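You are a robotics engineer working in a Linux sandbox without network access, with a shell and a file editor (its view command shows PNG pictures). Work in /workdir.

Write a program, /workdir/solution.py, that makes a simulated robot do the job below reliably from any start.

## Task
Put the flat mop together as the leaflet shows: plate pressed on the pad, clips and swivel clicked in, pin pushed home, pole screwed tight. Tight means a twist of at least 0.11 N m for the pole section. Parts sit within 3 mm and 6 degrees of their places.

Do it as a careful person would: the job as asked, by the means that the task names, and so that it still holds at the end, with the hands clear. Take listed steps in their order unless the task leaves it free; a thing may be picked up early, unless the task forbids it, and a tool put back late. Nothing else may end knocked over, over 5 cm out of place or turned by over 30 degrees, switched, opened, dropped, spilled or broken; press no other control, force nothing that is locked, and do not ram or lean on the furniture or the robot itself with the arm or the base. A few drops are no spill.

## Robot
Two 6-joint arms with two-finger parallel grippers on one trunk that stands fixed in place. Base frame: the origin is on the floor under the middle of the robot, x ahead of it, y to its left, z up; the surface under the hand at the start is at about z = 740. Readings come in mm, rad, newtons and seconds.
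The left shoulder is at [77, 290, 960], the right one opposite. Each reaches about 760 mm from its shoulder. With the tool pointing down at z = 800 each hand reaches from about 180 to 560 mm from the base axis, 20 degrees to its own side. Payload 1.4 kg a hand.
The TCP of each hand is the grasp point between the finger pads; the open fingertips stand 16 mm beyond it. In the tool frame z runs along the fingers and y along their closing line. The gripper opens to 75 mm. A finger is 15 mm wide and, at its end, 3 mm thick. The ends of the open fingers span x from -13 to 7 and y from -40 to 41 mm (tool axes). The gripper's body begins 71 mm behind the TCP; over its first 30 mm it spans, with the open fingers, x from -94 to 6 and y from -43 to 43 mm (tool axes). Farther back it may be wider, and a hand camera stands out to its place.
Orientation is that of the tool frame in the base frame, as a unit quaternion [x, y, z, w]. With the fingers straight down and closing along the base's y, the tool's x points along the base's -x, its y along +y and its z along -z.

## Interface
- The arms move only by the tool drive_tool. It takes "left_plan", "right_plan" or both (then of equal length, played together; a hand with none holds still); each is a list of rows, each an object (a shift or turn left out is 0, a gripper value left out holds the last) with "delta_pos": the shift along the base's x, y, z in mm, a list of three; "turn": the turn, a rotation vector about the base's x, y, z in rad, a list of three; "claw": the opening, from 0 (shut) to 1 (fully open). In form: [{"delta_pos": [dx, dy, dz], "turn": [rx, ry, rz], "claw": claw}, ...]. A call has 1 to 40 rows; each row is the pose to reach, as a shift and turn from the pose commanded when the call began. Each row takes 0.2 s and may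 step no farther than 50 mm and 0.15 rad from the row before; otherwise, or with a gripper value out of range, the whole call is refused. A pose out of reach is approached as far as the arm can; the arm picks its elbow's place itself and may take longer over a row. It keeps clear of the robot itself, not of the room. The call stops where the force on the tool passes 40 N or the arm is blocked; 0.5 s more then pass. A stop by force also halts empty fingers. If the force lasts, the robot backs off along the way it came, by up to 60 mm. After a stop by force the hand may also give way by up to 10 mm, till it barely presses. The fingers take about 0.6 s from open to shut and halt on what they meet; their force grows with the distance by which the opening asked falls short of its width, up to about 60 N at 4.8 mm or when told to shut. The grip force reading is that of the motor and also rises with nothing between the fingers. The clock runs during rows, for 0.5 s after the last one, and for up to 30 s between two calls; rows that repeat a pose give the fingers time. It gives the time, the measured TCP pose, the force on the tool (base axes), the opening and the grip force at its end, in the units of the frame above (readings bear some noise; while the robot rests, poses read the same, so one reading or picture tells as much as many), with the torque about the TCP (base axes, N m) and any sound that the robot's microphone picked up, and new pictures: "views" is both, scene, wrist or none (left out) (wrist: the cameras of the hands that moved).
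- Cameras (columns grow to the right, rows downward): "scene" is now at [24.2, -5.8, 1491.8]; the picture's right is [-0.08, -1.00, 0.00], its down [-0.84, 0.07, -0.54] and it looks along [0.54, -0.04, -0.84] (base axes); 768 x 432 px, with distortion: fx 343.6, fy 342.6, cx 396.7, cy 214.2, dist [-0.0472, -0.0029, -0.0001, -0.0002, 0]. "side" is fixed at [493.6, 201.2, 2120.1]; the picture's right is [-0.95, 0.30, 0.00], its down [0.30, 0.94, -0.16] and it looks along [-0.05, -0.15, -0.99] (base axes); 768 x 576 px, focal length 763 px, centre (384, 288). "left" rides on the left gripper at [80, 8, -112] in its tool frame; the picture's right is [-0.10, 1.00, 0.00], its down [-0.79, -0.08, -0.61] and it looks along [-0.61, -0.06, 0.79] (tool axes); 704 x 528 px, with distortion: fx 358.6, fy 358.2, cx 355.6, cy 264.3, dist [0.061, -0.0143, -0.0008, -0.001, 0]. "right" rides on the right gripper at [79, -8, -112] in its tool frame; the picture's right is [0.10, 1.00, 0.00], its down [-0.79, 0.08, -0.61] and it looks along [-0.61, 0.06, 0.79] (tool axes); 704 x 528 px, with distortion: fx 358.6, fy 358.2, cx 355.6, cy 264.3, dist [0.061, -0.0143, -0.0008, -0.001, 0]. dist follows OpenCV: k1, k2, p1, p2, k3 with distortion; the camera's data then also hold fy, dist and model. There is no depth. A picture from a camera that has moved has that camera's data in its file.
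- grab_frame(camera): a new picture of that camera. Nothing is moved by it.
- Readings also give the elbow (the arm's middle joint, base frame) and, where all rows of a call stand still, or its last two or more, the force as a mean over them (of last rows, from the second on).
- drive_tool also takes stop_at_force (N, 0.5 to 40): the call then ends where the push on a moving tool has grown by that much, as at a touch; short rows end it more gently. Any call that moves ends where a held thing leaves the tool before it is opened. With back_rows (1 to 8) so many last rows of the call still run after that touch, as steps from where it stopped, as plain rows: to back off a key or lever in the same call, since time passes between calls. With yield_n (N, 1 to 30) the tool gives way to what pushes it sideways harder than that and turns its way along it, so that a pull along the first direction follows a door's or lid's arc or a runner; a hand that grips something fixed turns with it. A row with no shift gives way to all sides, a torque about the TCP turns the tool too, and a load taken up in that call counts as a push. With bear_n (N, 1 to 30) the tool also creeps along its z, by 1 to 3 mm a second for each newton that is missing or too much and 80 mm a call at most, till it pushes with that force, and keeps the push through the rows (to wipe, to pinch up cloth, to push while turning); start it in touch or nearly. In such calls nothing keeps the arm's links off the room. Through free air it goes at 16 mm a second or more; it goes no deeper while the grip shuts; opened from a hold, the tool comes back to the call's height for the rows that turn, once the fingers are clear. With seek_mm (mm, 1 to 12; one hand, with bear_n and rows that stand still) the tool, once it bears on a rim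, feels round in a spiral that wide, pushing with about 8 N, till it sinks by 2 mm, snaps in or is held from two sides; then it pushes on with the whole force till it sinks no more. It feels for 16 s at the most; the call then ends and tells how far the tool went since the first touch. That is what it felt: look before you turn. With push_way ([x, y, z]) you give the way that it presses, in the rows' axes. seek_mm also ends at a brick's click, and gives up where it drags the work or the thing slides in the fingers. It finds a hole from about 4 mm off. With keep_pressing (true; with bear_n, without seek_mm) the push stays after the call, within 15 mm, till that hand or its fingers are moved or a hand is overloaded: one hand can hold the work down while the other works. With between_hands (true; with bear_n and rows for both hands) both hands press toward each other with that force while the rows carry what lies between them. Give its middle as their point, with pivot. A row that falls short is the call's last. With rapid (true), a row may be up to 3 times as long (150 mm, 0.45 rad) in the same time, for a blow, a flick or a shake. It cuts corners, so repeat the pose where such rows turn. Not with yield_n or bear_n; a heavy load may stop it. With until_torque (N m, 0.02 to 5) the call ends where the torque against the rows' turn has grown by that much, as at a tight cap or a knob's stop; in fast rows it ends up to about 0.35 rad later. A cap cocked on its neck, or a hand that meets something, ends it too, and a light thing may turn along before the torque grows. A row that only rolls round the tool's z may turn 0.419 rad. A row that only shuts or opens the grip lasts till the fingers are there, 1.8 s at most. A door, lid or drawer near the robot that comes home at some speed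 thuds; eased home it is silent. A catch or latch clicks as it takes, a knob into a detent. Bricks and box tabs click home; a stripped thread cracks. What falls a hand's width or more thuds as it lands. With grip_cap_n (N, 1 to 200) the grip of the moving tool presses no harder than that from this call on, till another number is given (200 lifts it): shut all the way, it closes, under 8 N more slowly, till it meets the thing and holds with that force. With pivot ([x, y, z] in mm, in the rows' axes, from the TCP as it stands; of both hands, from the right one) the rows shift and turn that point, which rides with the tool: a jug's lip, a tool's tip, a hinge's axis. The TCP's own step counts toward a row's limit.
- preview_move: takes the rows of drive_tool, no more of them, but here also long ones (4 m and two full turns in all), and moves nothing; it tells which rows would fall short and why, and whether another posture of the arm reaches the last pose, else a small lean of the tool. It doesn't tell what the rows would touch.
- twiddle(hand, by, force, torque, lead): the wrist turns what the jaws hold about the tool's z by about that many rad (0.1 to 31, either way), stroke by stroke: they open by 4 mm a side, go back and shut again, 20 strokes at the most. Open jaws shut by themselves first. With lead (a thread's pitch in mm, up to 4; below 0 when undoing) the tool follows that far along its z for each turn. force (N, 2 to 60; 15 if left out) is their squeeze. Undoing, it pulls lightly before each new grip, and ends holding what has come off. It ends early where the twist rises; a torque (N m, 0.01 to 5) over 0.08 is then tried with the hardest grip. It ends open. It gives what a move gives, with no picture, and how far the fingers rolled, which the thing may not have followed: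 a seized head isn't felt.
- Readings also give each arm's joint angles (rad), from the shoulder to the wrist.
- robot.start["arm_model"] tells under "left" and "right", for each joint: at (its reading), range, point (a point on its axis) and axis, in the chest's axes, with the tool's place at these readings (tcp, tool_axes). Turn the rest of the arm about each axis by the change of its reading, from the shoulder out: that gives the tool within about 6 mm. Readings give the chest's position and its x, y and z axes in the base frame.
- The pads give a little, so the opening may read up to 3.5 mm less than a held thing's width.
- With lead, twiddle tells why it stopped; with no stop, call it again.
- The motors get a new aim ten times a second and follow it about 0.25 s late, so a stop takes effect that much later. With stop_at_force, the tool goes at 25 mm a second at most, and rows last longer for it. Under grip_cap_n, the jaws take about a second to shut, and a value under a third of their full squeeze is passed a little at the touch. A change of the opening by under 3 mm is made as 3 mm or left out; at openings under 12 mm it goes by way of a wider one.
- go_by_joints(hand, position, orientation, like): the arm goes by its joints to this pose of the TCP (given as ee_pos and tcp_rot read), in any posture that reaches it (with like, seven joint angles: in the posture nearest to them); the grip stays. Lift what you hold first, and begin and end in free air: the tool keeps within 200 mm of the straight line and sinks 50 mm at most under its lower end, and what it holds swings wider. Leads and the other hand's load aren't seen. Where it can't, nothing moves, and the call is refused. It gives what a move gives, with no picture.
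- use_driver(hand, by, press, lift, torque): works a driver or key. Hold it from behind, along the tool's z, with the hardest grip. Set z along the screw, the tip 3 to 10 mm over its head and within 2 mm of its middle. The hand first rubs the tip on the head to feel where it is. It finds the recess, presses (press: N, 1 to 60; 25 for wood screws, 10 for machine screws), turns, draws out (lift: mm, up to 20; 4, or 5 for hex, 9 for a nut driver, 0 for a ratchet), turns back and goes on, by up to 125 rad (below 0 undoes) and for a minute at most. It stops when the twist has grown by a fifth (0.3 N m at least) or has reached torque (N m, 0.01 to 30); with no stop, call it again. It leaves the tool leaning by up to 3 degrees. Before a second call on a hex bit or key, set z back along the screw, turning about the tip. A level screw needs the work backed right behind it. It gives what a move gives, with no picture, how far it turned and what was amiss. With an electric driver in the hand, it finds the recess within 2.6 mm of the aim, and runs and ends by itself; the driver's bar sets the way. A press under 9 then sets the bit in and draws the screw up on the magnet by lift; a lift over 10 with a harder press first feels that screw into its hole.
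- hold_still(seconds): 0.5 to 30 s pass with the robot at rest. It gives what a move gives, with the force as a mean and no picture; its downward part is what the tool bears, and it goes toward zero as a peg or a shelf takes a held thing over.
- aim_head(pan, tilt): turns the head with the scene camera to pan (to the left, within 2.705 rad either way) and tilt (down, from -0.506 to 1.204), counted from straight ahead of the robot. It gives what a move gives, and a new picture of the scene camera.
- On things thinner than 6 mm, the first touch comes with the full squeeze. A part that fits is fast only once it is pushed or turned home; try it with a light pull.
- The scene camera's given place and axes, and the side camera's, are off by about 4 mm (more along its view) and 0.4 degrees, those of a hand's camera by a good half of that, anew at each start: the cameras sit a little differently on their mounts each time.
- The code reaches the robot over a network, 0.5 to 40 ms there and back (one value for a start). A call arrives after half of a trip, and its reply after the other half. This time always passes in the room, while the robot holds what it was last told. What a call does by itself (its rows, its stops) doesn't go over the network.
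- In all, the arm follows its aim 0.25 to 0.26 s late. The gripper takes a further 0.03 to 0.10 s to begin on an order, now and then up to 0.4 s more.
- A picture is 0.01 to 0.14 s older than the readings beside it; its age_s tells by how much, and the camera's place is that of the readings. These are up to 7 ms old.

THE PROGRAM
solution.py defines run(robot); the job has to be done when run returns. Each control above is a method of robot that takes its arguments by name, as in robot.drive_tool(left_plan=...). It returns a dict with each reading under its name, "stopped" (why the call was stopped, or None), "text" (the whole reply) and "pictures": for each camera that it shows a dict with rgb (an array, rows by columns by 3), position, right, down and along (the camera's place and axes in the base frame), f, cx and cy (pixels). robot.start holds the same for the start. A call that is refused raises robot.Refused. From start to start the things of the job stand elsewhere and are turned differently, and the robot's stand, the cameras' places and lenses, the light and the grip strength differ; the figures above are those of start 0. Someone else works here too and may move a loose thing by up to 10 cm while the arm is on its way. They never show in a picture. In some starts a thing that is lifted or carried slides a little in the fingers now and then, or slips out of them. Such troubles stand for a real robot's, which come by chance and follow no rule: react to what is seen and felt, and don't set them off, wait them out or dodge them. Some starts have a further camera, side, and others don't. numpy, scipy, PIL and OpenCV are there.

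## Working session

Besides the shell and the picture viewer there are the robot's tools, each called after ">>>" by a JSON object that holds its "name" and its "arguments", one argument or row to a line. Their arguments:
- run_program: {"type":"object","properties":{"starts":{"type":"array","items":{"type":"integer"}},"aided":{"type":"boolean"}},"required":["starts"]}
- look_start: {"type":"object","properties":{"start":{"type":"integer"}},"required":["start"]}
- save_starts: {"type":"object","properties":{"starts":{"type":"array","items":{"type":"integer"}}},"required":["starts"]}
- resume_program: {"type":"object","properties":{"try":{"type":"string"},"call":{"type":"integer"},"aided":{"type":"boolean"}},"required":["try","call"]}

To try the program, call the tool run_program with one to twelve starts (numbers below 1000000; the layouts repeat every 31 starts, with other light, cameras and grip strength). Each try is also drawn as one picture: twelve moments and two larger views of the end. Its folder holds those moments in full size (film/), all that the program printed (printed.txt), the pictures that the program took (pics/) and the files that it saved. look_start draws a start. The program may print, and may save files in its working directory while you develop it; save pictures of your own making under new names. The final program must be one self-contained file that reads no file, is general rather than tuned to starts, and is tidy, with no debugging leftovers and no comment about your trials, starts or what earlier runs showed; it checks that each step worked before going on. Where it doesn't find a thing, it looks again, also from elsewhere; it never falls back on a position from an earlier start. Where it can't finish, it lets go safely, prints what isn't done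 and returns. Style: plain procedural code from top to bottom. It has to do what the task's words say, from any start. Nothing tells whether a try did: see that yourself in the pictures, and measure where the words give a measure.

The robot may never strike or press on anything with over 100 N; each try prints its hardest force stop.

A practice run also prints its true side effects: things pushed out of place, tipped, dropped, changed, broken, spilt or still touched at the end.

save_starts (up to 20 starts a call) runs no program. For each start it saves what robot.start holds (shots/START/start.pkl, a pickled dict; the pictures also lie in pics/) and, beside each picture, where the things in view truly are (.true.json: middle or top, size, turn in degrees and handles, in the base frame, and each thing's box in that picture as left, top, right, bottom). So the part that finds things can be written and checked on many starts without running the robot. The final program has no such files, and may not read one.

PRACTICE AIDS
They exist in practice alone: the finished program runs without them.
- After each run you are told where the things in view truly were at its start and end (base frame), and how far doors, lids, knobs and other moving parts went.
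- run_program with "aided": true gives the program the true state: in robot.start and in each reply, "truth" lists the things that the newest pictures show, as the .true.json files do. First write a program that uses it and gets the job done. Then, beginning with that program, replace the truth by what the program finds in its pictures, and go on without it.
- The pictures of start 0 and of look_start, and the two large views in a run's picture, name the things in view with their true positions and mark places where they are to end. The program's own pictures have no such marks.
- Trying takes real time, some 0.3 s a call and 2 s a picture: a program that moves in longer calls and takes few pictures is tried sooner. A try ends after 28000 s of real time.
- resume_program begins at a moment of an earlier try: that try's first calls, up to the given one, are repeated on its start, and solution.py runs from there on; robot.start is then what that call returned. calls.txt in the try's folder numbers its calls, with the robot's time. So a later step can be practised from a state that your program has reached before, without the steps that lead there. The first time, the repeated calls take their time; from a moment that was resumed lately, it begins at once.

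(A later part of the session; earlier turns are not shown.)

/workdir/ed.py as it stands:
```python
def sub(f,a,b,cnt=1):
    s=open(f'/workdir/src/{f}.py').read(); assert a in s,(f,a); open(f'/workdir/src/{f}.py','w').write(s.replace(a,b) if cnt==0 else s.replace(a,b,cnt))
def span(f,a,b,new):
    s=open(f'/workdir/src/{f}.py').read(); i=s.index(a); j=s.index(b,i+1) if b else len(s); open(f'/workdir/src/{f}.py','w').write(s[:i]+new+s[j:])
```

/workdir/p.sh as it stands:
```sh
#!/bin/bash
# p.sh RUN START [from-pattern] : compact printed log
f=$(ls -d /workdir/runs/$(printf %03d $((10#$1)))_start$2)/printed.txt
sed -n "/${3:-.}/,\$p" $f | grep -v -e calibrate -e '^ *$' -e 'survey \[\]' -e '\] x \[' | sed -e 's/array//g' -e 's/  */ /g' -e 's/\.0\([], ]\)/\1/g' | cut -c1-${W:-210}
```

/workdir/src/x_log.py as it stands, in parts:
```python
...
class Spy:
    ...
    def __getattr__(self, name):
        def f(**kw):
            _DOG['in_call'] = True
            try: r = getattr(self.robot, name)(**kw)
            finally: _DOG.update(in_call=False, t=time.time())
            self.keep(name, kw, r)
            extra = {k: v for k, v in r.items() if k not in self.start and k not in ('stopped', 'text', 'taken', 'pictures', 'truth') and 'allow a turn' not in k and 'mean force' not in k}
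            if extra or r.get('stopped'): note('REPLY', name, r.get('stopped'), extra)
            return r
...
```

>>> {"name": "run_program", "arguments": {
  "starts": [3,22,7,16],
  "aided": true
}}

```text
start 3: the program ran to its end; ended at 1181 s after 801 calls; force stops 0; side effects: none; picture: runs/017_start3/film.png
truly, at the start (base frame, mm): mop pad middle [422.0, -52.0, 744.0], turned -99.0 degrees; mop plate middle [242.0, -43.0, 752.0], turned -97.0 degrees; pole socket middle [438.0, -520.0, 782.0], turned -65.0 degrees; hinge pin middle [524.0, -323.0, 748.0], turned -38.0 degrees; end clip middle [265.0, 194.0, 751.0], turned 87.0 degrees; end clip middle [335.0, 376.0, 751.0], turned -89.0 degrees; swivel fork middle [455.0, 202.0, 753.0], turned 126.0 degrees; pole section middle [341.0, -396.0, 885.0], turned -124.0 degrees; mop parts holder middle [363.0, -363.0, 758.0], turned -124.0 degrees; mop leaflet middle [656.0, -17.0, 873.0], turned -89.0 degrees
truly, at the end (base frame, mm): mop pad middle [385.0, -38.0, 744.0], turned -99.0 degrees; mop plate middle [384.0, -39.0, 761.0], turned -99.0 degrees; pole socket middle [383.0, -40.0, 819.0], turned 82.0 degrees; hinge pin middle [524.0, -323.0, 748.0], turned -38.0 degrees; end clip middle [363.0, -173.0, 764.0], turned -99.0 degrees; end clip middle [404.0, 94.0, 764.0], turned -99.0 degrees; swivel fork middle [384.0, -39.0, 778.0], turned 82.0 degrees; pole section middle [341.0, -396.0, 885.0], turned -124.0 degrees; mop parts holder middle [363.0, -363.0, 758.0], turned -124.0 degrees; mop leaflet middle [656.0, -17.0, 873.0], turned -89.0 degrees
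                                                                                                                                                                                                                                                                                                                                                                                                                                                                                                                                                                                                                                                                                                                                                                                                                                                                                                                                                                                                                                                                                                                                                                                                                                                                                                                                                                                                                                                                                                                                                                                                                                                                                                                                                                                                                                                                                                                                                                                                                                                                                                                                                                                                                                                                                                                                                                                                                                                                                                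                                                       
real time 964 cpu 64 calls 802 pictures 239

start 22: the program ran to its end; ended at 759 s after 327 calls; force stops 0; side effects: none; picture: runs/017_start22/film.png
truly, at the start (base frame, mm): mop pad middle [586.0, -11.0, 744.0], turned -91.0 degrees; mop plate middle [412.0, -39.0, 752.0], turned -83.0 degrees; pole socket middle [422.0, -359.0, 782.0], turned -117.0 degrees; hinge pin middle [379.0, -284.0, 748.0], turned 172.0 degrees; end clip middle [388.0, 227.0, 751.0], turned -32.0 degrees; end clip middle [481.0, 342.0, 751.0], turned -177.0 degrees; swivel fork middle [517.0, 254.0, 753.0], turned 36.0 degrees; pole section middle [661.0, -393.0, 885.0], turned -111.0 degrees
truly, at the end (base frame, mm): mop pad middle [430.0, -20.0, 744.0], turned -91.0 degrees; mop plate middle [431.0, -20.0, 761.0], turned -91.0 degrees; pole socket middle [422.0, -359.0, 782.0], turned -117.0 degrees; hinge pin middle [379.0, -284.0, 748.0], turned 172.0 degrees; end clip middle [388.0, 227.0, 751.0], turned -32.0 degrees; end clip middle [481.0, 342.0, 751.0], turned -177.0 degrees; swivel fork middle [517.0, 254.0, 753.0], turned 36.0 degrees; pole section middle [661.0, -393.0, 885.0], turned -111.0 degrees
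                                                                                                                                                                                                                                                                                                                                                                                                                                                                                                                                                                                                                                                                                                                                                                                                                                                                                                                                                                                                                                                                                                                                                                                                                                                                                                                                                                                                                                                                                                                                                                                                                                                                                                                                                                                                                                                                                                                                                                                                                                                                                                                                                                                                                                                                                                                                                                                                                                                                                                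                                                       
real time 478 cpu 18 calls 328 pictures 106

start 7: the program ran to its end; ended at 472 s after 358 calls; force stops 0; side effects: none; picture: runs/017_start7/film.png
truly, at the start (base frame, mm): mop pad middle [523.0, 58.0, 744.0], turned -83.0 degrees; mop plate middle [334.0, 76.0, 752.0], turned -90.0 degrees; pole socket middle [617.0, -258.0, 782.0], turned 143.0 degrees; hinge pin middle [350.0, -240.0, 748.0], turned 124.0 degrees; end clip middle [348.0, 302.0, 751.0], turned -155.0 degrees; end clip middle [484.0, 413.0, 751.0], turned 116.0 degrees; swivel fork middle [462.0, 308.0, 753.0], turned -179.0 degrees; pole section middle [499.0, -265.0, 885.0], turned -68.0 degrees; mop parts holder middle [484.0, -228.0, 758.0], turned -68.0 degrees
truly, at the end (base frame, mm): mop pad middle [374.0, 53.0, 744.0], turned -91.0 degrees; mop plate middle [374.0, 54.0, 761.0], turned -91.0 degrees; pole socket middle [374.0, 54.0, 819.0], turned 89.0 degrees; hinge pin middle [350.0, -240.0, 748.0], turned 124.0 degrees; end clip middle [373.0, -81.0, 764.0], turned -91.0 degrees; end clip middle [376.0, 189.0, 765.0], turned 89.0 degrees; swivel fork middle [374.0, 54.0, 778.0], turned -91.0 degrees; pole section middle [499.0, -265.0, 885.0], turned -68.0 degrees; mop parts holder middle [484.0, -228.0, 758.0], turned -68.0 degrees
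                                                                                                                                                                                                                                                                                                                                                                                                                                                                                                                                                                                                                                                                                                                                                                                                                                                                                                                                                                                                                                                                                                                                                                                                                                                                                                                                                                                                                                                                                                                                                                                                                                                                                                                                                                                                                                                                                                                                                                                                                                                                                                                                                                                                                                                                                                                                                                                                                                                                                                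                                                        
real time 440 cpu 21 calls 359 pictures 83

start 16: the program ran to its end; ended at 610 s after 266 calls; force stops 1, the hardest at 45 N; side effects: none; picture: runs/017_start16/film.png
truly, at the start (base frame, mm): mop pad middle [516.0, 50.0, 744.0], turned 91.0 degrees; mop plate middle [373.0, 33.0, 752.0], turned -85.0 degrees; pole socket middle [602.0, -177.0, 782.0], turned 37.0 degrees; hinge pin middle [519.0, -392.0, 748.0], turned -94.0 degrees; end clip middle [568.0, 335.0, 751.0], turned -132.0 degrees; end clip middle [470.0, 317.0, 751.0], turned 2.0 degrees; swivel fork middle [462.0, 447.0, 753.0], turned -76.0 degrees; pole section middle [494.0, -304.0, 885.0], turned -75.0 degrees; mop parts holder middle [483.0, -265.0, 758.0], turned -75.0 degrees
truly, at the end (base frame, mm): mop pad middle [332.0, 95.0, 744.0], turned 91.0 degrees; mop plate middle [333.0, 95.0, 761.0], turned -89.0 degrees; pole socket middle [602.0, -177.0, 782.0], turned 37.0 degrees; hinge pin middle [519.0, -392.0, 748.0], turned -94.0 degrees; end clip middle [568.0, 335.0, 751.0], turned -132.0 degrees; end clip middle [470.0, 317.0, 751.0], turned 2.0 degrees; swivel fork middle [462.0, 447.0, 753.0], turned -76.0 degrees; pole section middle [494.0, -304.0, 885.0], turned -75.0 degrees; mop leaflet middle [800.0, 176.0, 873.0], turned -78.0 degrees
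                                                                                                                                                                                                                                                                                                                                                                                                                                                                                                                                                                                                                                                                                                                                                                                                                                                                                                                                                                                                                                                                                                                                                                                                                                                                                                                                                                                                                                                                                                                                                                                                                                                                                                                                                                                                                                                                                                                                                                                                                                                                                                                                                                                                                                                                                                                                                                                                                                                                                                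                                                        
real time 384 cpu 17 calls 267 pictures 93
```

```bash
cd /workdir; W=170 ./p.sh 17 7 "STEP push_in ('clip2" | grep -v -e 'at grasp' -e gripped | cut -c1-170; for s in 22 16; do echo; ./p.sh 17 $s | grep -e STEP -e TROUBLE -e REPLY -e examine -e bench | cut -c1-170; done
```

```text
[163 t=225] STEP push_in ('clip2',)
[167 t=230] spot clip2 (0.88, 74, 0.84, ([-1.58, 1.59, -0.74, 0.29, -0.33, -0.27]))
[167 t=230] plan clip2 left final 26 tilts [14.89 15. ] [374.38 -76.22 752.7 ]
[169 t=234] spot clip2 (0.95, 80, 9, ([-0.21, 0.51, 1.98, 0.2 , -0.18, 0.07]))
[171 t=235] spot clip2 (0.92, 77, 9, ([-0.59, -1.24, 0.27, 0.19, 0.12, -0.27]))
[180 t=244] load clip2 0.89 37 [ 0.17 0.26 -0.43 0.36 0.34 0.25]
[182 t=249] load clip2 0.93 37 [-0.13 -0.01 0.08 -0.12 -0.6 0.01]
[183 t=249] seat clip2 0.93 0.87 [ 0.94 0.02 29.84 -0.94 -0.22 -0.03] sd [0.66 0.25 0.54] [0.19 0.07 0.2 ]
[185 t=250] seat clip2 0.92 0.83 [-0.95 2.12 18.66 -0.13 -0.15 -0.16] sd [0.65 0.25 0.55] [0.21 0.1 0.22]
[215 t=280] close_in 6 [ 0.26 -0.58 0. ] 0.3030532674349615
[216 t=282] down [ 0.12 -0.03 2.34 -0.7 -0.46 0.09] [1.1 0.5 2.8]
[218 t=283] seat clip2 0.93 0.86 [-0.17 0.22 2.03 -0.21 0.06 0.18] sd [0.65 0.27 0.55] [0.2 0.11 0.23]
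[219 t=285] press 4 [-0.38 0.46 0.95 0.05 -0.06 0.13] [-1.2 1. 5.5]
[220 t=286] press 8 [-0.76 0.76 0.09 0.18 -0. 0.08] [-1.2 0.9 9.2]
[221 t=288] press 12 [-1.13 0.69 -0.6 0.25 -0.07 0.04] [-0.4 -0.5 13. ]
[222 t=289] REPLY drive_tool None {'heard': 'snap'}
[222 t=289] press 16 [-1.57 1.52 -2.3 0.25 0.07 0.08] [ 0.7 -1.6 16.6]
[224 t=291] seat clip2 0.95 0.88 [ 0.05 0.52 0.75 -0.27 0.01 0.08] sd [0.65 0.25 0.55] [0.2 0.11 0.22]
[227 t=294] <plate [376, 54, 761] -91 0> <clip [374, -81, 764] -91 0> <clip [377, 189, 765] 89 0>
[227 t=294] STEP push_in ('fork',)
[231 t=300] spot fork (0.85, 92, 0.91, ([-2.87, 1.17, -0.69, -0.01, -0.16, 0.22]))
[231 t=300] plan fork left relay 34 tilts [40.02 50. ] [470. 360. 740.]
[233 t=303] spot fork (0.8, 97, 9, ([ 0.44, 0.67, -0.37, -0.32, 0.67, 0.14]))
[235 t=305] spot fork (0.95, 87, 9, ([-0.61, -2.44, 0.4 , 0.06, -0.03, -0.32]))
[244 t=314] load fork 0.89 45 [ 0.05 0.09 0.59 0.74 -0.57 -0.27]
[246 t=321] load fork 0.44 24 [-0.47 -1.08 2.15 1.23 6.74 0.89]
[250 t=326] set down fork [-0.23 -0.69 -0.12 -0.33 -0.42 -0.14]
[253 t=329] spot fork (0.19, 17, 9, ([-1.02, 1.69, -0.06, -0.18, 0.1 , -0.24]))
[259 t=341] examine fork 3 (0.76, 2.01, ([0. , 0.01, 1. ]), ([470.37, 361.23, 764.85])) <fork [472, 354, 765] 61 0>
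[259 t=341] plan fork left final 26 tilts [5.07 5. ] [375.36 59.85 760. ]
[261 t=347] spot fork (0.83, 110, 9, ([ 1.22, -0.74, -0.53, 0.27, -0.44, -0.32]))
[263 t=348] spot fork (0.73, 97, 9, ([-0.38, -0.06, -0.2 , 0.3 , -0.14, -0.05]))
[267 t=352] load fork 0.74 60 [-0.32 0.02 -0. 0.2 -0.82 0.06]
[269 t=359] load fork 0.7 57 [-0.3 -0.08 0.38 -0.16 0.05 0.03]
[270 t=359] seat fork 0.73 0.85 [ 1.02 -2.19 32.04 0.15 -0.09 0.19] sd [0.19 0.34 0.54] [0.07 0.18 0.27]
[272 t=360] seat fork 0.62 0.82 [ 2.13 -1.1 24.76 0.13 -0.23 0.07] sd [0.2 0.37 0.61] [0.07 0.17 0.26]
[291 t=380] close_in 4 [-0.12 -0.23 0. ] 2.0500062554851866
[292 t=381] down [ 0.12 -1.15 4.4 -0.14 -0.03 -0.08] [ 0.3 0.4 -0.1]
[294 t=382] seat fork 0.69 0.71 [ 1.43 -0.24 -1. 0.57 1.25 0.28] sd [0.39 1.07 0.75] [0.07 0.18 0.25]
[295 t=384] press 4 [-1.91 -1.06 -8.94 0.08 0.22 0.32] [ 0. -0.1 2.9]
[296 t=385] press 8 [-1.98 -1.77 -9.81 0.01 0.16 -0.08] [-0.9 0.7 7. ]
[297 t=387] press 12 [ -2.16 -1.37 -10.54 -0.08 0.39 -0.15] [-0.2 0.3 11.3]
[298 t=388] press 16 [ -2.33 -0.88 -11.16 -0.15 0.41 -0.09] [ 0.9 0.2 14.9]
[299 t=389] REPLY drive_tool None {'heard': 'snap'}
[299 t=389] press 20 [ -2.2 -0.88 -12.49 -0.18 0.36 -0.09] [-2.4 0.6 19. ]
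[301 t=391] seat fork 0.6 0.6 [ 1.65 -0.17 -9.96 -0.22 -0.41 -0.07] sd [0.45 1.17 0.78] [0.08 0.22 0.27]
[304 t=394] <plate [375, 54, 761] -91 0> <fork [375, 54, 778] -91 0>
[304 t=394] STEP push_in ('socket',)
[309 t=406] spot socket (0.88, 126, 0.83, ([ 3.79, -1.28, -4.23, 0.05, -0.54, -1.21]))
[309 t=406] plan socket right final 29 tilts [40.4 40. ] [375.14 60.52 785. ]
[311 t=410] spot socket (0.79, 116, 9, ([ 0.63, 0.86, 3.15, -0.11, 0.31, 0.44]))
[313 t=412] spot socket (0.68, 84, 9, ([-0.03, 0.4 , -0.69, -0.05, 0.08, 0.4 ]))
[318 t=416] load socket 0.73 59 [-0.33 0.15 0.27 0.32 -1.09 0.2 ]
[320 t=424] load socket 0.73 59 [-0. 0.07 0.1 -0.31 -0.6 -0.08]
[321 t=424] seat socket 0.73 0.59 [ 0.54 3.4 41.8 -0.5 -0.02 0.73] sd [0.7 0.22 0.49] [0.2 0.08 0.17]
[323 t=425] seat socket 0.73 0.59 [ 0.82 2.02 39.69 -0.31 -0.02 0.26] sd [0.7 0.22 0.49] [0.19 0.07 0.15]
[345 t=448] close_in 3 [-0.4 -0.49 0. ] 2.095777912580388
[346 t=449] down [ 0.75 0.56 18.33 0.77 -0.55 -0.06] [-0.4 0.7 0.1]
[348 t=451] seat socket 0.7 0.63 [-2.1 -2.18 -3.62 1.06 0.37 -0.19] sd [1.3 0.43 0.3 ] [0.16 0.08 0.12]
[349 t=453] press 3 [ 1.07 -2.24 -5.78 -0.35 0.51 0.05] [1.1 1.4 4.6]
[350 t=455] press 6 [ 0.19 -2.39 -6.52 -0.6 0.32 0.16] [0.6 0.1 6.7]
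[352 t=456] seat socket 0.74 0.62 [-2.75 -2.17 -5.87 0.5 0.62 -0.18] sd [1.3 0.49 0.32] [0.17 0.08 0.12]
[355 t=460] <plate [374, 54, 761] -91 0> <socket [374, 54, 819] 89 1>
[355 t=460] STEP pin
real time 440 cpu 21 calls 359 pictures 83

[17 t=42] STEP lay_plate ()
[80 t=113] REPLY drive_tool stopped in row 30 (right hand): the arm was blocked; the commanded pose is now the measured one {'stops so far': 1, 'stopped in row 30 (right 
[80 t=113] TROUBLE stopped in row 30 (right hand): the arm was blocked; the commanded pose is now the measured one
[81 t=115] REPLY drive_tool None {'stops so far': 1}
[82 t=116] REPLY drive_tool None {'stops so far': 1}
[83 t=120] REPLY drive_tool None {'stops so far': 1}
[84 t=124] REPLY drive_tool None {'stops so far': 1}
[85 t=126] REPLY drive_tool None {'stops so far': 1}
[86 t=127] REPLY drive_tool None {'stops so far': 1}
[87 t=129] REPLY drive_tool None {'stops so far': 1}
[87 t=129] TROUBLE in put_away something is in the right hand's way
[88 t=130] REPLY drive_tool None {'stops so far': 1}
[89 t=136] REPLY drive_tool None {'stops so far': 1}
[91 t=142] REPLY drive_tool None {'stops so far': 1}
[92 t=142] STEP lay_plate ()
[93 t=145] REPLY drive_tool None {'stops so far': 1}
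[95 t=148] REPLY drive_tool None {'stops so far': 1}
[97 t=150] REPLY drive_tool None {'stops so far': 1}
[98 t=150] TROUBLE the pad isn't where it was seen
[99 t=156] REPLY drive_tool None {'stops so far': 1}
[101 t=163] REPLY drive_tool None {'stops so far': 1}
[103 t=165] REPLY drive_tool None {'stops so far': 1}
[105 t=170] REPLY drive_tool None {'stops so far': 1}
[106 t=176] REPLY drive_tool None {'stops so far': 1}
[108 t=181] REPLY drive_tool None {'stops so far': 1}
[109 t=186] REPLY drive_tool None {'stops so far': 1}
[111 t=190] REPLY drive_tool None {'stops so far': 1}
[112 t=195] REPLY drive_tool None {'stops so far': 1}
[114 t=200] REPLY drive_tool None {'stops so far': 1}
[115 t=204] REPLY drive_tool None {'stops so far': 1}
[117 t=208] REPLY drive_tool None {'stops so far': 1}
[118 t=212] REPLY drive_tool None {'stops so far': 1}
[120 t=216] REPLY drive_tool None {'stops so far': 1}
[121 t=220] REPLY drive_tool None {'stops so far': 1}
[123 t=224] REPLY drive_tool None {'stops so far': 1}
[124 t=227] REPLY drive_tool None {'stops so far': 1}
[126 t=230] REPLY drive_tool None {'stops so far': 1}
[127 t=235] REPLY drive_tool None {'stops so far': 1}
[129 t=239] REPLY drive_tool None {'stops so far': 1}
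[130 t=243] REPLY drive_tool None {'stops so far': 1}
[132 t=247] REPLY drive_tool None {'stops so far': 1}
[133 t=252] REPLY drive_tool None {'stops so far': 1}
[135 t=256] REPLY drive_tool None {'stops so far': 1}
[136 t=260] REPLY drive_tool None {'stops so far': 1}
[138 t=264] REPLY drive_tool None {'stops so far': 1}
[139 t=268] REPLY drive_tool None {'stops so far': 1}
[141 t=271] REPLY drive_tool None {'stops so far': 1}
[143 t=275] REPLY drive_tool None {'stops so far': 1}
[144 t=279] REPLY drive_tool None {'stops so far': 1}
[146 t=281] REPLY drive_tool None {'stops so far': 1}
[148 t=285] REPLY drive_tool None {'stops so far': 1}
[149 t=288] REPLY drive_tool None {'stops so far': 1}
[151 t=291] REPLY drive_tool None {'stops so far': 1}
[152 t=293] REPLY drive_tool None {'stops so far': 1}
[153 t=293] TROUBLE the pad can't be found
[154 t=296] REPLY drive_tool None {'stops so far': 1}
[156 t=301] REPLY drive_tool None {'stops so far': 1}
[158 t=306] REPLY drive_tool None {'stops so far': 1}
[159 t=311] REPLY drive_tool None {'stops so far': 1}
[161 t=316] REPLY drive_tool None {'stops so far': 1}
[162 t=320] REPLY drive_tool None {'stops so far': 1}
[164 t=325] REPLY drive_tool None {'stops so far': 1}
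[165 t=329] REPLY drive_tool None {'stops so far': 1}
[167 t=334] REPLY drive_tool None {'stops so far': 1}
[168 t=338] REPLY drive_tool None {'stops so far': 1}
[170 t=342] REPLY drive_tool None {'stops so far': 1}
[171 t=347] REPLY drive_tool None {'stops so far': 1}
[173 t=352] REPLY drive_tool None {'stops so far': 1}
[174 t=358] REPLY drive_tool None {'stops so far': 1}
[176 t=363] REPLY drive_tool None {'stops so far': 1}
[177 t=367] REPLY drive_tool None {'stops so far': 1}
[179 t=371] REPLY drive_tool None {'stops so far': 1}
[180 t=375] REPLY drive_tool None {'stops so far': 1}
[182 t=378] REPLY drive_tool None {'stops so far': 1}
[183 t=382] REPLY drive_tool None {'stops so far': 1}
[185 t=386] REPLY drive_tool None {'stops so far': 1}
[186 t=390] REPLY drive_tool None {'stops so far': 1}
[188 t=395] REPLY drive_tool None {'stops so far': 1}
[189 t=401] REPLY drive_tool None {'stops so far': 1}
[191 t=405] REPLY drive_tool None {'stops so far': 1}
[192 t=410] REPLY drive_tool None {'stops so far': 1}
[194 t=414] REPLY drive_tool None {'stops so far': 1}
[195 t=417] REPLY drive_tool None {'stops so far': 1}
[197 t=420] REPLY drive_tool None {'stops so far': 1}
[198 t=423] REPLY drive_tool None {'stops so far': 1}
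[200 t=426] REPLY drive_tool None {'stops so far': 1}
[201 t=429] REPLY drive_tool None {'stops so far': 1}
[203 t=431] REPLY drive_tool None {'stops so far': 1}
[204 t=434] REPLY drive_tool None {'stops so far': 1}
[206 t=436] REPLY drive_tool None {'stops so far': 1}
[207 t=440] REPLY drive_tool None {'stops so far': 1}
[209 t=443] REPLY drive_tool None {'stops so far': 1}
[210 t=448] REPLY drive_tool None {'stops so far': 1}
[211 t=448] TROUBLE the pad can't be found
[212 t=452] REPLY drive_tool None {'stops so far': 1}
[214 t=458] REPLY drive_tool None {'stops so far': 1}
[216 t=463] REPLY drive_tool None {'stops so far': 1}
[217 t=468] REPLY drive_tool None {'stops so far': 1}
[219 t=473] REPLY drive_tool None {'stops so far': 1}
[220 t=478] REPLY drive_tool None {'stops so far': 1}
[222 t=483] REPLY drive_tool None {'stops so far': 1}
[223 t=487] REPLY drive_tool None {'stops so far': 1}
[225 t=491] REPLY drive_tool None {'stops so far': 1}
[226 t=496] REPLY drive_tool None {'stops so far': 1}
[228 t=501] REPLY drive_tool None {'stops so far': 1}
[229 t=507] REPLY drive_tool None {'stops so far': 1}
[231 t=512] REPLY drive_tool None {'stops so far': 1}
[232 t=517] REPLY drive_tool None {'stops so far': 1}
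[234 t=522] REPLY drive_tool None {'stops so far': 1}
[235 t=526] REPLY drive_tool None {'stops so far': 1}
[237 t=529] REPLY drive_tool None {'stops so far': 1}
[238 t=533] REPLY drive_tool None {'stops so far': 1}
[240 t=536] REPLY drive_tool None {'stops so far': 1}
[241 t=540] REPLY drive_tool None {'stops so far': 1}
[243 t=544] REPLY drive_tool None {'stops so far': 1}
[244 t=548] REPLY drive_tool None {'stops so far': 1}
[246 t=552] REPLY drive_tool None {'stops so far': 1}
[247 t=556] REPLY drive_tool None {'stops so far': 1}
[249 t=560] REPLY drive_tool None {'stops so far': 1}
[250 t=565] REPLY drive_tool None {'stops so far': 1}
[252 t=569] REPLY drive_tool None {'stops so far': 1}
[253 t=572] REPLY drive_tool None {'stops so far': 1}
[255 t=576] REPLY drive_tool None {'stops so far': 1}
[256 t=579] REPLY drive_tool None {'stops so far': 1}
[258 t=582] REPLY drive_tool None {'stops so far': 1}
[259 t=584] REPLY drive_tool None {'stops so far': 1}
[261 t=587] REPLY drive_tool None {'stops so far': 1}
[262 t=590] REPLY drive_tool None {'stops so far': 1}
[264 t=592] REPLY drive_tool None {'stops so far': 1}
[265 t=596] REPLY drive_tool None {'stops so far': 1}
[267 t=599] REPLY drive_tool None {'stops so far': 1}
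[268 t=603] REPLY drive_tool None {'stops so far': 1}
[269 t=603] TROUBLE the pad can't be found
[270 t=607] REPLY drive_tool None {'stops so far': 1}
[272 t=613] REPLY drive_tool None {'stops so far': 1}
[274 t=618] REPLY drive_tool None {'stops so far': 1}
[275 t=623] REPLY drive_tool None {'stops so far': 1}
[277 t=628] REPLY drive_tool None {'stops so far': 1}
[278 t=632] REPLY drive_tool None {'stops so far': 1}
[280 t=637] REPLY drive_tool None {'stops so far': 1}
[281 t=642] REPLY drive_tool None {'stops so far': 1}
[283 t=647] REPLY drive_tool None {'stops so far': 1}
[284 t=652] REPLY drive_tool None {'stops so far': 1}
[286 t=657] REPLY drive_tool None {'stops so far': 1}
[287 t=662] REPLY drive_tool None {'stops so far': 1}
[289 t=667] REPLY drive_tool None {'stops so far': 1}
[290 t=673] REPLY drive_tool None {'stops so far': 1}
[292 t=678] REPLY drive_tool None {'stops so far': 1}
[293 t=682] REPLY drive_tool None {'stops so far': 1}
[295 t=686] REPLY drive_tool None {'stops so far': 1}
[296 t=690] REPLY drive_tool None {'stops so far': 1}
[298 t=693] REPLY drive_tool None {'stops so far': 1}
[299 t=697] REPLY drive_tool None {'stops so far': 1}
[301 t=701] REPLY drive_tool None {'stops so far': 1}
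[302 t=704] REPLY drive_tool None {'stops so far': 1}
[304 t=707] REPLY drive_tool None {'stops so far': 1}
[305 t=711] REPLY drive_tool None {'stops so far': 1}
[307 t=715] REPLY drive_tool None {'stops so far': 1}
[308 t=720] REPLY drive_tool None {'stops so far': 1}
[310 t=724] REPLY drive_tool None {'stops so far': 1}
[311 t=727] REPLY drive_tool None {'stops so far': 1}
[313 t=731] REPLY drive_tool None {'stops so far': 1}
[314 t=734] REPLY drive_tool None {'stops so far': 1}
[316 t=737] REPLY drive_tool None {'stops so far': 1}
[317 t=739] REPLY drive_tool None {'stops so far': 1}
[319 t=742] REPLY drive_tool None {'stops so far': 1}
[320 t=744] REPLY drive_tool None {'stops so far': 1}
[322 t=747] REPLY drive_tool None {'stops so far': 1}
[323 t=751] REPLY drive_tool None {'stops so far': 1}
[325 t=754] REPLY drive_tool None {'stops so far': 1}
[326 t=759] REPLY drive_tool None {'stops so far': 1}
[327 t=759] TROUBLE the pad can't be found
[327 t=759] TROUBLE gave up

[17 t=42] STEP lay_plate ()
[32 t=72] REPLY drive_tool None {'right hand out of reach, approached as far as the arm can': "row 10 (row 10: the arm can't take that pose from this posture; short by 31
[32 t=72] TROUBLE row 10 (row 10: the arm can't take that pose from this posture; short by 31 mm and 0.105 rad)
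[43 t=96] STEP lay_plate ()
[85 t=152] REPLY drive_tool stopped in row 23 (left hand): the arm was blocked; the commanded pose is now the measured one {'stops so far': 1, 'stopped in row 23 (left ha
[85 t=152] TROUBLE stopped in row 23 (left hand): the arm was blocked; the commanded pose is now the measured one
[86 t=154] REPLY drive_tool None {'stops so far': 1}
[87 t=155] REPLY drive_tool None {'stops so far': 1}
[88 t=161] REPLY drive_tool None {'stops so far': 1}
[89 t=164] REPLY drive_tool None {'stops so far': 1}
[90 t=166] REPLY drive_tool None {'stops so far': 1}
[91 t=167] REPLY drive_tool stopped in row 1 (left hand): the force on the tool passed its limit at 45 N (the readings are from after the stop); the commanded pose is now
[91 t=167] TROUBLE in put_away stopped in row 1 (left hand): the force on the tool passed its limit at 45 N (the readings are from after the stop); the commanded pose is 
[92 t=169] REPLY drive_tool None {'stops so far': '2, the hardest at 45 N'}
[93 t=173] REPLY drive_tool None {'stops so far': '2, the hardest at 45 N'}
[95 t=179] REPLY drive_tool None {'stops so far': '2, the hardest at 45 N'}
[96 t=179] STEP lay_plate ()
[97 t=181] REPLY drive_tool None {'stops so far': '2, the hardest at 45 N'}
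[99 t=184] REPLY drive_tool None {'stops so far': '2, the hardest at 45 N'}
[101 t=187] REPLY drive_tool None {'stops so far': '2, the hardest at 45 N'}
[102 t=187] TROUBLE the pad isn't where it was seen
[103 t=191] REPLY drive_tool None {'stops so far': '2, the hardest at 45 N'}
[105 t=198] REPLY drive_tool None {'stops so far': '2, the hardest at 45 N'}
[107 t=200] REPLY drive_tool None {'stops so far': '2, the hardest at 45 N'}
[109 t=202] REPLY drive_tool None {'stops so far': '2, the hardest at 45 N'}
[111 t=208] REPLY drive_tool None {'stops so far': '2, the hardest at 45 N'}
[112 t=213] REPLY drive_tool None {'stops so far': '2, the hardest at 45 N'}
[114 t=215] REPLY drive_tool None {'stops so far': '2, the hardest at 45 N'}
[116 t=221] REPLY drive_tool None {'stops so far': '2, the hardest at 45 N'}
[117 t=225] REPLY drive_tool None {'stops so far': '2, the hardest at 45 N'}
[119 t=227] REPLY drive_tool None {'stops so far': '2, the hardest at 45 N'}
[121 t=230] REPLY drive_tool None {'stops so far': '2, the hardest at 45 N'}
[123 t=234] REPLY drive_tool None {'stops so far': '2, the hardest at 45 N'}
[124 t=239] REPLY drive_tool None {'stops so far': '2, the hardest at 45 N'}
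[126 t=244] REPLY drive_tool None {'stops so far': '2, the hardest at 45 N'}
[128 t=250] REPLY drive_tool None {'stops so far': '2, the hardest at 45 N'}
[130 t=253] REPLY drive_tool None {'stops so far': '2, the hardest at 45 N'}
[131 t=257] REPLY drive_tool None {'stops so far': '2, the hardest at 45 N'}
[133 t=261] REPLY drive_tool None {'stops so far': '2, the hardest at 45 N'}
[134 t=266] REPLY drive_tool None {'stops so far': '2, the hardest at 45 N'}
[136 t=271] REPLY drive_tool None {'stops so far': '2, the hardest at 45 N'}
[137 t=275] REPLY drive_tool None {'stops so far': '2, the hardest at 45 N'}
[139 t=277] REPLY drive_tool None {'stops so far': '2, the hardest at 45 N'}
[141 t=280] REPLY drive_tool None {'stops so far': '2, the hardest at 45 N'}
[143 t=284] REPLY drive_tool None {'stops so far': '2, the hardest at 45 N'}
[144 t=287] REPLY drive_tool None {'stops so far': '2, the hardest at 45 N'}
[146 t=290] REPLY drive_tool None {'stops so far': '2, the hardest at 45 N'}
[148 t=292] REPLY drive_tool None {'stops so far': '2, the hardest at 45 N'}
[149 t=292] TROUBLE the pad can't be found
[150 t=294] REPLY drive_tool None {'stops so far': '2, the hardest at 45 N'}
[152 t=300] REPLY drive_tool None {'stops so far': '2, the hardest at 45 N'}
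[154 t=306] REPLY drive_tool None {'stops so far': '2, the hardest at 45 N'}
[155 t=313] REPLY drive_tool None {'stops so far': '2, the hardest at 45 N'}
[157 t=317] REPLY drive_tool None {'stops so far': '2, the hardest at 45 N'}
[158 t=322] REPLY drive_tool None {'stops so far': '2, the hardest at 45 N'}
[160 t=326] REPLY drive_tool None {'stops so far': '2, the hardest at 45 N'}
[161 t=331] REPLY drive_tool None {'stops so far': '2, the hardest at 45 N'}
[163 t=335] REPLY drive_tool None {'stops so far': '2, the hardest at 45 N'}
[164 t=340] REPLY drive_tool None {'stops so far': '2, the hardest at 45 N'}
[166 t=344] REPLY drive_tool None {'stops so far': '2, the hardest at 45 N'}
[167 t=351] REPLY drive_tool None {'stops so far': '2, the hardest at 45 N'}
[169 t=357] REPLY drive_tool None {'stops so far': '2, the hardest at 45 N'}
[170 t=362] REPLY drive_tool None {'stops so far': '2, the hardest at 45 N'}
[172 t=367] REPLY drive_tool None {'stops so far': '2, the hardest at 45 N'}
[173 t=370] REPLY drive_tool None {'stops so far': '2, the hardest at 45 N'}
[175 t=374] REPLY drive_tool None {'stops so far': '2, the hardest at 45 N'}
[176 t=377] REPLY drive_tool None {'stops so far': '2, the hardest at 45 N'}
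[178 t=381] REPLY drive_tool None {'stops so far': '2, the hardest at 45 N'}
[179 t=385] REPLY drive_tool None {'stops so far': '2, the hardest at 45 N'}
[181 t=389] REPLY drive_tool None {'stops so far': '2, the hardest at 45 N'}
[182 t=394] REPLY drive_tool None {'stops so far': '2, the hardest at 45 N'}
[184 t=398] REPLY drive_tool None {'stops so far': '2, the hardest at 45 N'}
[185 t=404] REPLY drive_tool None {'stops so far': '2, the hardest at 45 N'}
[187 t=412] REPLY drive_tool None {'stops so far': '2, the hardest at 45 N'}
[188 t=414] REPLY drive_tool None {'stops so far': '2, the hardest at 45 N'}
[189 t=418] REPLY drive_tool None {'stops so far': '2, the hardest at 45 N'}
[191 t=423] REPLY drive_tool None {'stops so far': '2, the hardest at 45 N'}
[192 t=426] REPLY drive_tool None {'stops so far': '2, the hardest at 45 N'}
[194 t=429] REPLY drive_tool None {'stops so far': '2, the hardest at 45 N'}
[195 t=432] REPLY drive_tool None {'stops so far': '2, the hardest at 45 N'}
[197 t=436] REPLY drive_tool None {'stops so far': '2, the hardest at 45 N'}
[198 t=438] REPLY drive_tool None {'stops so far': '2, the hardest at 45 N'}
[200 t=440] REPLY drive_tool None {'stops so far': '2, the hardest at 45 N'}
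[201 t=443] REPLY drive_tool None {'stops so far': '2, the hardest at 45 N'}
[203 t=445] REPLY drive_tool None {'stops so far': '2, the hardest at 45 N'}
[204 t=449] REPLY drive_tool None {'stops so far': '2, the hardest at 45 N'}
[206 t=453] REPLY drive_tool None {'stops so far': '2, the hardest at 45 N'}
[207 t=457] REPLY drive_tool None {'stops so far': '2, the hardest at 45 N'}
[208 t=457] TROUBLE the pad can't be found
[209 t=460] REPLY drive_tool None {'stops so far': '2, the hardest at 45 N'}
[211 t=466] REPLY drive_tool None {'stops so far': '2, the hardest at 45 N'}
[213 t=471] REPLY drive_tool None {'stops so far': '2, the hardest at 45 N'}
[214 t=476] REPLY drive_tool None {'stops so far': '2, the hardest at 45 N'}
[216 t=482] REPLY drive_tool None {'stops so far': '2, the hardest at 45 N'}
[217 t=487] REPLY drive_tool None {'stops so far': '2, the hardest at 45 N'}
[219 t=491] REPLY drive_tool None {'stops so far': '2, the hardest at 45 N'}
[220 t=495] REPLY drive_tool None {'stops so far': '2, the hardest at 45 N'}
[222 t=500] REPLY drive_tool None {'stops so far': '2, the hardest at 45 N'}
[223 t=504] REPLY drive_tool None {'stops so far': '2, the hardest at 45 N'}
[225 t=509] REPLY drive_tool None {'stops so far': '2, the hardest at 45 N'}
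[226 t=515] REPLY drive_tool None {'stops so far': '2, the hardest at 45 N'}
[228 t=522] REPLY drive_tool None {'stops so far': '2, the hardest at 45 N'}
[229 t=527] REPLY drive_tool None {'stops so far': '2, the hardest at 45 N'}
[231 t=532] REPLY drive_tool None {'stops so far': '2, the hardest at 45 N'}
[232 t=535] REPLY drive_tool None {'stops so far': '2, the hardest at 45 N'}
[234 t=539] REPLY drive_tool None {'stops so far': '2, the hardest at 45 N'}
[235 t=542] REPLY drive_tool None {'stops so far': '2, the hardest at 45 N'}
[237 t=545] REPLY drive_tool None {'stops so far': '2, the hardest at 45 N'}
[238 t=549] REPLY drive_tool None {'stops so far': '2, the hardest at 45 N'}
[240 t=552] REPLY drive_tool None {'stops so far': '2, the hardest at 45 N'}
[241 t=555] REPLY drive_tool None {'stops so far': '2, the hardest at 45 N'}
[243 t=559] REPLY drive_tool None {'stops so far': '2, the hardest at 45 N'}
[244 t=563] REPLY drive_tool None {'stops so far': '2, the hardest at 45 N'}
[246 t=567] REPLY drive_tool None {'stops so far': '2, the hardest at 45 N'}
[247 t=571] REPLY drive_tool None {'stops so far': '2, the hardest at 45 N'}
[249 t=575] REPLY drive_tool None {'stops so far': '2, the hardest at 45 N'}
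[250 t=578] REPLY drive_tool None {'stops so far': '2, the hardest at 45 N'}
[252 t=581] REPLY drive_tool None {'stops so far': '2, the hardest at 45 N'}
[253 t=584] REPLY drive_tool None {'stops so far': '2, the hardest at 45 N'}
[255 t=587] REPLY drive_tool None {'stops so far': '2, the hardest at 45 N'}
[256 t=590] REPLY drive_tool None {'stops so far': '2, the hardest at 45 N'}
[258 t=593] REPLY drive_tool None {'stops so far': '2, the hardest at 45 N'}
[259 t=595] REPLY drive_tool None {'stops so far': '2, the hardest at 45 N'}
[261 t=598] REPLY drive_tool None {'stops so far': '2, the hardest at 45 N'}
[262 t=602] REPLY drive_tool None {'stops so far': '2, the hardest at 45 N'}
[264 t=606] REPLY drive_tool None {'stops so far': '2, the hardest at 45 N'}
[265 t=610] REPLY drive_tool None {'stops so far': '2, the hardest at 45 N'}
[266 t=610] TROUBLE the pad can't be found
[266 t=610] TROUBLE gave up
```

```bash
cd /workdir; python3 - <<'EOF'
from ed import *
sub('x_log',"and 'mean force' not in k}","and 'mean force' not in k and 'stops so far' not in k and 'stopped in' not in k}")
EOF
sed -i "s/-e 'survey/-e 'stops so far.: [^}]*}\$' -e 'survey/" p.sh; W=200 ./p.sh 17 22 | head -22; echo; W=260 ./p.sh 17 16 | head -32
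```

```text
[17 t=42] STEP lay_plate ()
[19 t=44] spot pad (0.99, 206, 9, ([ 2.79, -10.26, -0.56, 0.33, 0.4 , 0.8 ]))
[19 t=44] plan plate right final 48.6 tilts [40. 40.] [597.67 -15.27 749. ]
[26 t=52] at grasp [ 0.76 0.26 0.66 0.22 -0.01 0. ]
[27 t=54] gripped plate 48.2 48.6
[29 t=55] load plate 0.72 182 [ 0.07 0.24 -0.3 0.09 -0.01 0.06]
[31 t=58] load plate 0.71 179 [-0. 0.14 -0. 0.05 0.01 0.01]
[34 t=63] hover True 0.79 0.96 175 [-1.25 2. 34.47 0.01 -0.67 0.02] [0.46 0.59 0.47] <pad [586, -11, 744] -91 0> <plate [585, -9, 795] -90 1>
[37 t=66] plate 0.88 [-1.25 -0.02 11.42 0.01 0.2 0.22] [-0.16 -0.13 0.06 -0.01 0.01 0.09] <pad [586, -11, 744] -91 0> <plate [585, -11, 772] -90 0>
[77 t=105] close_in 6 [ 0.28 -0.17 0. ] 2.1941882785838516
[79 t=106] landed 0.73 [ 1.64 -0.3 2.37 0.24 -0.33 -0.16] [-1.7 -0.3 1.1] <pad [587, -12, 746] -91 1> <plate [587, -12, 762] -91 1>
[80 t=113] TROUBLE stopped in row 30 (right hand): the arm was blocked; the commanded pose is now the measured one
[87 t=129] TROUBLE in put_away something is in the right hand's way
[90 t=136] look round ['pad'] {'leaflet': (0.92, 0.93), 'plate': (0.88, 0.69), 'pad': None, 'holder': (0.57, 0.76), 'pole': (0.66, 0.95), 'socket': (0.56, 0.76), 'pin': (0.57, 0.89), 'fork': (0.79, 0.
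[92 t=142] STEP lay_plate ()
[94 t=145] spot pad (0, 0, 9, ([0., 0., 0., 0., 0., 0.]))
[96 t=148] spot pad (0, 0, 9, ([0., 0., 0., 0., 0., 0.]))
[98 t=150] spot pad (0, 0, 9, ([0., 0., 0., 0., 0., 0.]))
[98 t=150] TROUBLE the pad isn't where it was seen
[100 t=156] look round ['pad'] {'leaflet': (0.92, 0.96), 'plate': (0.73, 0.7), 'pad': None, 'holder': (0.55, 0.75), 'pole': (0.68, 0.95), 'socket': (0.6, 0.76), 'pin': (0.56, 0.91), 'fork': (0.75, 0.8
[153 t=293] TROUBLE the pad can't be found
[155 t=296] look round ['pad'] {'leaflet': (0.92, 0.94), 'plate': (0.87, 0.7), 'pad': None, 'holder': (0.58, 0.78), 'pole': (0.65, 0.95), 'socket': (0.57, 0.77), 'pin': (0.58, 0.91), 'fork': (0.78, 0.

[17 t=42] STEP lay_plate ()
[20 t=53] spot pad (0.98, 201, 9, ([ 1.79, -1.88, 0.69, -0.07, 0.23, -0.74]))
[20 t=53] plan plate left final 40.6 tilts [10. 10.] [517.92 46.98 749. ]
[26 t=59] at grasp [-0.72 -0.64 -0.27 -0.19 0.11 -0.15]
[27 t=60] gripped plate 40.2 40.6
[29 t=62] load plate 0.88 133 [ 0.39 -0.14 -0.02 0.07 0.01 -0.21]
[31 t=69] load plate 0.79 123 [ 0.39 0.11 4.67 -0.1 -0.08 0.12]
[32 t=72] REPLY drive_tool None {'right hand out of reach, approached as far as the arm can': "row 10 (row 10: the arm can't take that pose from this posture; short by 31 mm and 0.105 rad)"}
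[32 t=72] TROUBLE row 10 (row 10: the arm can't take that pose from this posture; short by 31 mm and 0.105 rad)
[41 t=91] look round [] {'leaflet': (0.9, 0.78), 'plate': (0.83, 0.9), 'pad': (0.91, 0.9), 'holder': (0.62, 0.57), 'pole': (0.66, 0.94), 'socket': (0.61, 0.8), 'pin': (0.59, 0.82), 'fork': (0.75, 0.75), 'clip1': (0.81, 0.91), 'clip2': (0.76, 0.92)}
[43 t=96] STEP lay_plate ()
[45 t=98] spot pad (0.97, 243, 9, ([ 2.3 , -3.02, 1.54, -0.27, 0.22, -0.64]))
[45 t=98] plan plate left final 40.6 tilts [10. 10.] [518.48 45.78 749. ]
[50 t=106] at grasp [-0.26 -0.15 1.22 0.05 -0.12 0.05]
[51 t=107] gripped plate 40.2 40.6
[53 t=108] load plate 0.85 130 [-0.05 -0.16 -0.07 0.12 -0.02 -0.07]
[55 t=116] load plate 0.77 120 [ 0.58 0.16 5.77 -0.18 -0.09 -0.06]
[58 t=123] hover True 0.86 0.97 142 [ 0.7 -0.34 27.56 0.59 -0.27 0.06] [0.3 0.45 0.74] <pad [516, 50, 744] 91 0> <plate [517, 49, 788] -89 1>
[61 t=125] plate 0.94 [-1.01 -1.69 12.72 0.09 -0.22 -0.02] [-0.19 -0.81 0.27 0.11 -0.07 -0.11] <pad [516, 50, 744] 91 0> <plate [515, 48, 773] -89 0>
[82 t=146] close_in 3 [-0.4 0.54 0. ] 1.7347652378632574
[84 t=147] landed 0.85 [ 2.62 -0.92 2.61 0.13 -0.55 -0.17] [-0.7 1.1 3.3] <pad [516, 50, 745] 91 1> <plate [517, 49, 762] -89 1>
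[85 t=152] TROUBLE stopped in row 23 (left hand): the arm was blocked; the commanded pose is now the measured one
[91 t=167] TROUBLE in put_away stopped in row 1 (left hand): the force on the tool passed its limit at 45 N (the readings are from after the stop); the commanded pose is now the measured one
[94 t=173] look round ['pad'] {'leaflet': (0.9, 0.74), 'plate': (0.88, 0.72), 'pad': None, 'holder': (0.62, 0.57), 'pole': (0.66, 0.94), 'socket': (0.59, 0.8), 'pin': (0.61, 0.83), 'fork': (0.73, 0.79), 'clip1': (0.75, 0.88), 'clip2': (0.76, 0.86)}
[96 t=179] STEP lay_plate ()
[98 t=181] spot pad (0, 0, 9, ([0., 0., 0., 0., 0., 0.]))
[100 t=184] spot pad (0, 0, 9, ([0., 0., 0., 0., 0., 0.]))
[102 t=187] spot pad (0, 0, 9, ([0., 0., 0., 0., 0., 0.]))
[102 t=187] TROUBLE the pad isn't where it was seen
[104 t=191] look round ['pad'] {'leaflet': (0.9, 0.78), 'plate': (0.88, 0.73), 'pad': None, 'holder': (0.6, 0.59), 'pole': (0.66, 0.93), 'socket': (0.59, 0.81), 'pin': (0.59, 0.83), 'fork': (0.78, 0.8), 'clip1': (0.77, 0.9), 'clip2': (0.79, 0.83)}
[149 t=292] TROUBLE the pad can't be found
[151 t=294] look round ['pad'] {'leaflet': (0.9, 0.74), 'plate': (0.88, 0.72), 'pad': None, 'holder': (0.61, 0.57), 'pole': (0.66, 0.94), 'socket': (0.6, 0.81), 'pin': (0.6, 0.82), 'fork': (0.7, 0.75), 'clip1': (0.77, 0.89), 'clip2': (0.71, 0.9)}
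```

```bash
cd /workdir; ./p.sh 17 3 | grep -e STEP -e TROUBLE -e examine -e 'plan ' -e close_in| cut -c1-150 | head -60
```

```text
[17 t=42] STEP lay_plate ()
[19 t=44] plan plate right final 40.6 tilts [5. 5.] [426.25 -53.86 749. ]
[67 t=97] close_in 6 [0.97 1.61 0. ] 1.3845874402378513
[73 t=106] STEP move_to_bench ()
[82 t=119] STEP push_in ('clip1',)
[87 t=130] plan clip1 left final 26 tilts [0.13 0. ] [410.15 92.34 752.7 ]
[116 t=159] close_in 4 [ 1.09 -0.5 0. ] 1.5279079669320481
[128 t=172] STEP push_in ('clip2',)
[134 t=193] plan clip2 left relay 26 tilts [15.02 15. ] [250. 100. 740.]
[136 t=197] TROUBLE the clip lies otherwise than it seemed
[185 t=354] STEP push_in ('clip2',)
[190 t=366] plan clip2 left relay 26 tilts [14.97 15. ] [250. 100. 740.]
[206 t=388] plan clip2 right final 26 tilts [0.07 0. ] [ 366.88 -175.21 752.7 ]
[234 t=426] close_in 1 [-0.17 0.01 0. ] 2.0252449162479707
[246 t=438] STEP push_in ('fork',)
[251 t=451] plan fork left relay 34 tilts [0.21 0. ] [324.43 260. 753. ]
[267 t=469] plan fork left relay 34 tilts [4.86 5. ] [324.43 280. 753. ]
[284 t=486] plan fork left relay 34 tilts [4.88 5. ] [324.43 280. 753. ]
[300 t=501] plan fork left relay 34 tilts [4.88 5. ] [324.43 260. 753. ]
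[317 t=517] plan fork left relay 34 tilts [4.87 5. ] [324.43 260. 753. ]
[332 t=531] TROUBLE no good grasp on the fork
[342 t=556] STEP push_in ('fork',)
[347 t=568] plan fork left relay 34 tilts [5.09 5. ] [324.43 280. 753. ]
[364 t=586] plan fork left relay 34 tilts [4.96 5. ] [324.43 260. 753. ]
[381 t=602] plan fork left relay 34 tilts [4.93 5. ] [324.43 260. 753. ]
[399 t=619] plan fork left relay 34 tilts [4.93 5. ] [324.43 260. 753. ]
[416 t=635] plan fork left relay 34 tilts [4.84 5. ] [344.43 260. 753. ]
[432 t=651] TROUBLE no good grasp on the fork
[442 t=674] STEP push_in ('fork',)
[447 t=685] plan fork left relay 34 tilts [4.95 5. ] [324.43 260. 753. ]
[462 t=700] plan fork left relay 34 tilts [4.89 5. ] [324.43 260. 753. ]
[478 t=715] plan fork left relay 34 tilts [4.9 5. ] [324.43 260. 753. ]
[495 t=732] plan fork left relay 34 tilts [4.89 5. ] [324.43 260. 753. ]
[510 t=746] plan fork left relay 34 tilts [4.86 5. ] [324.43 260. 753. ]
[526 t=761] TROUBLE no good grasp on the fork
[536 t=786] STEP push_in ('fork',)
[541 t=796] plan fork left relay 34 tilts [5.12 5. ] [324.43 260. 753. ]
[558 t=813] plan fork left relay 34 tilts [4.87 5. ] [324.43 280. 753. ]
[575 t=829] plan fork left relay 34 tilts [4.95 5. ] [324.43 280. 753. ]
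[591 t=844] plan fork left relay 34 tilts [4.84 5. ] [324.43 300. 753. ]
[608 t=860] plan fork left relay 34 tilts [ 9.96 10. ] [304.43 260. 753. ]
[628 t=879] TROUBLE no good grasp on the fork
[638 t=906] STEP push_in ('fork',)
[643 t=917] plan fork left relay 34 tilts [37.92 50. ] [350. 260. 740.]
[670 t=958] examine fork 3 (0.49, 1.38, ([ 0.01, -0. , 1. ]), ([348.54, 256.59, 763.3 ])) <fork [344, 256, 765] 152 0>
[670 t=958] plan fork left final 26 tilts [ 9.46 10. ] [385.62 -39.92 760. ]
[705 t=995] close_in 3 [-0.27 0.4 0. ] 2.265147458678257
[717 t=1009] STEP push_in ('socket',)
[727 t=1041] examine socket 3 (0.79, 2.14, ([-0.01, 0.01, 1. ]), ([ 438.69, -521.85, 781.72])) <socket [438, -520, 782] -65 0>
[727 t=1041] plan socket right final 29 tilts [30.44 30. ] [386.8 -40.34 785. ]
[740 t=1066] TROUBLE the socket doesn't sit well in the fingers
[753 t=1103] STEP push_in ('socket',)
[762 t=1127] examine socket 3 (0.74, 2.1, ([-0., 0., 1.]), ([249.25, 201.28, 781.23])) <socket [244, 200, 782] 115 0>
[762 t=1127] plan socket right final 29 tilts [29.84 30. ] [386.63 -40.3 785. ]
[789 t=1166] close_in 1 [ 0.57 -0.17 0. ] 2.492491279964611
[799 t=1177] STEP pin
```

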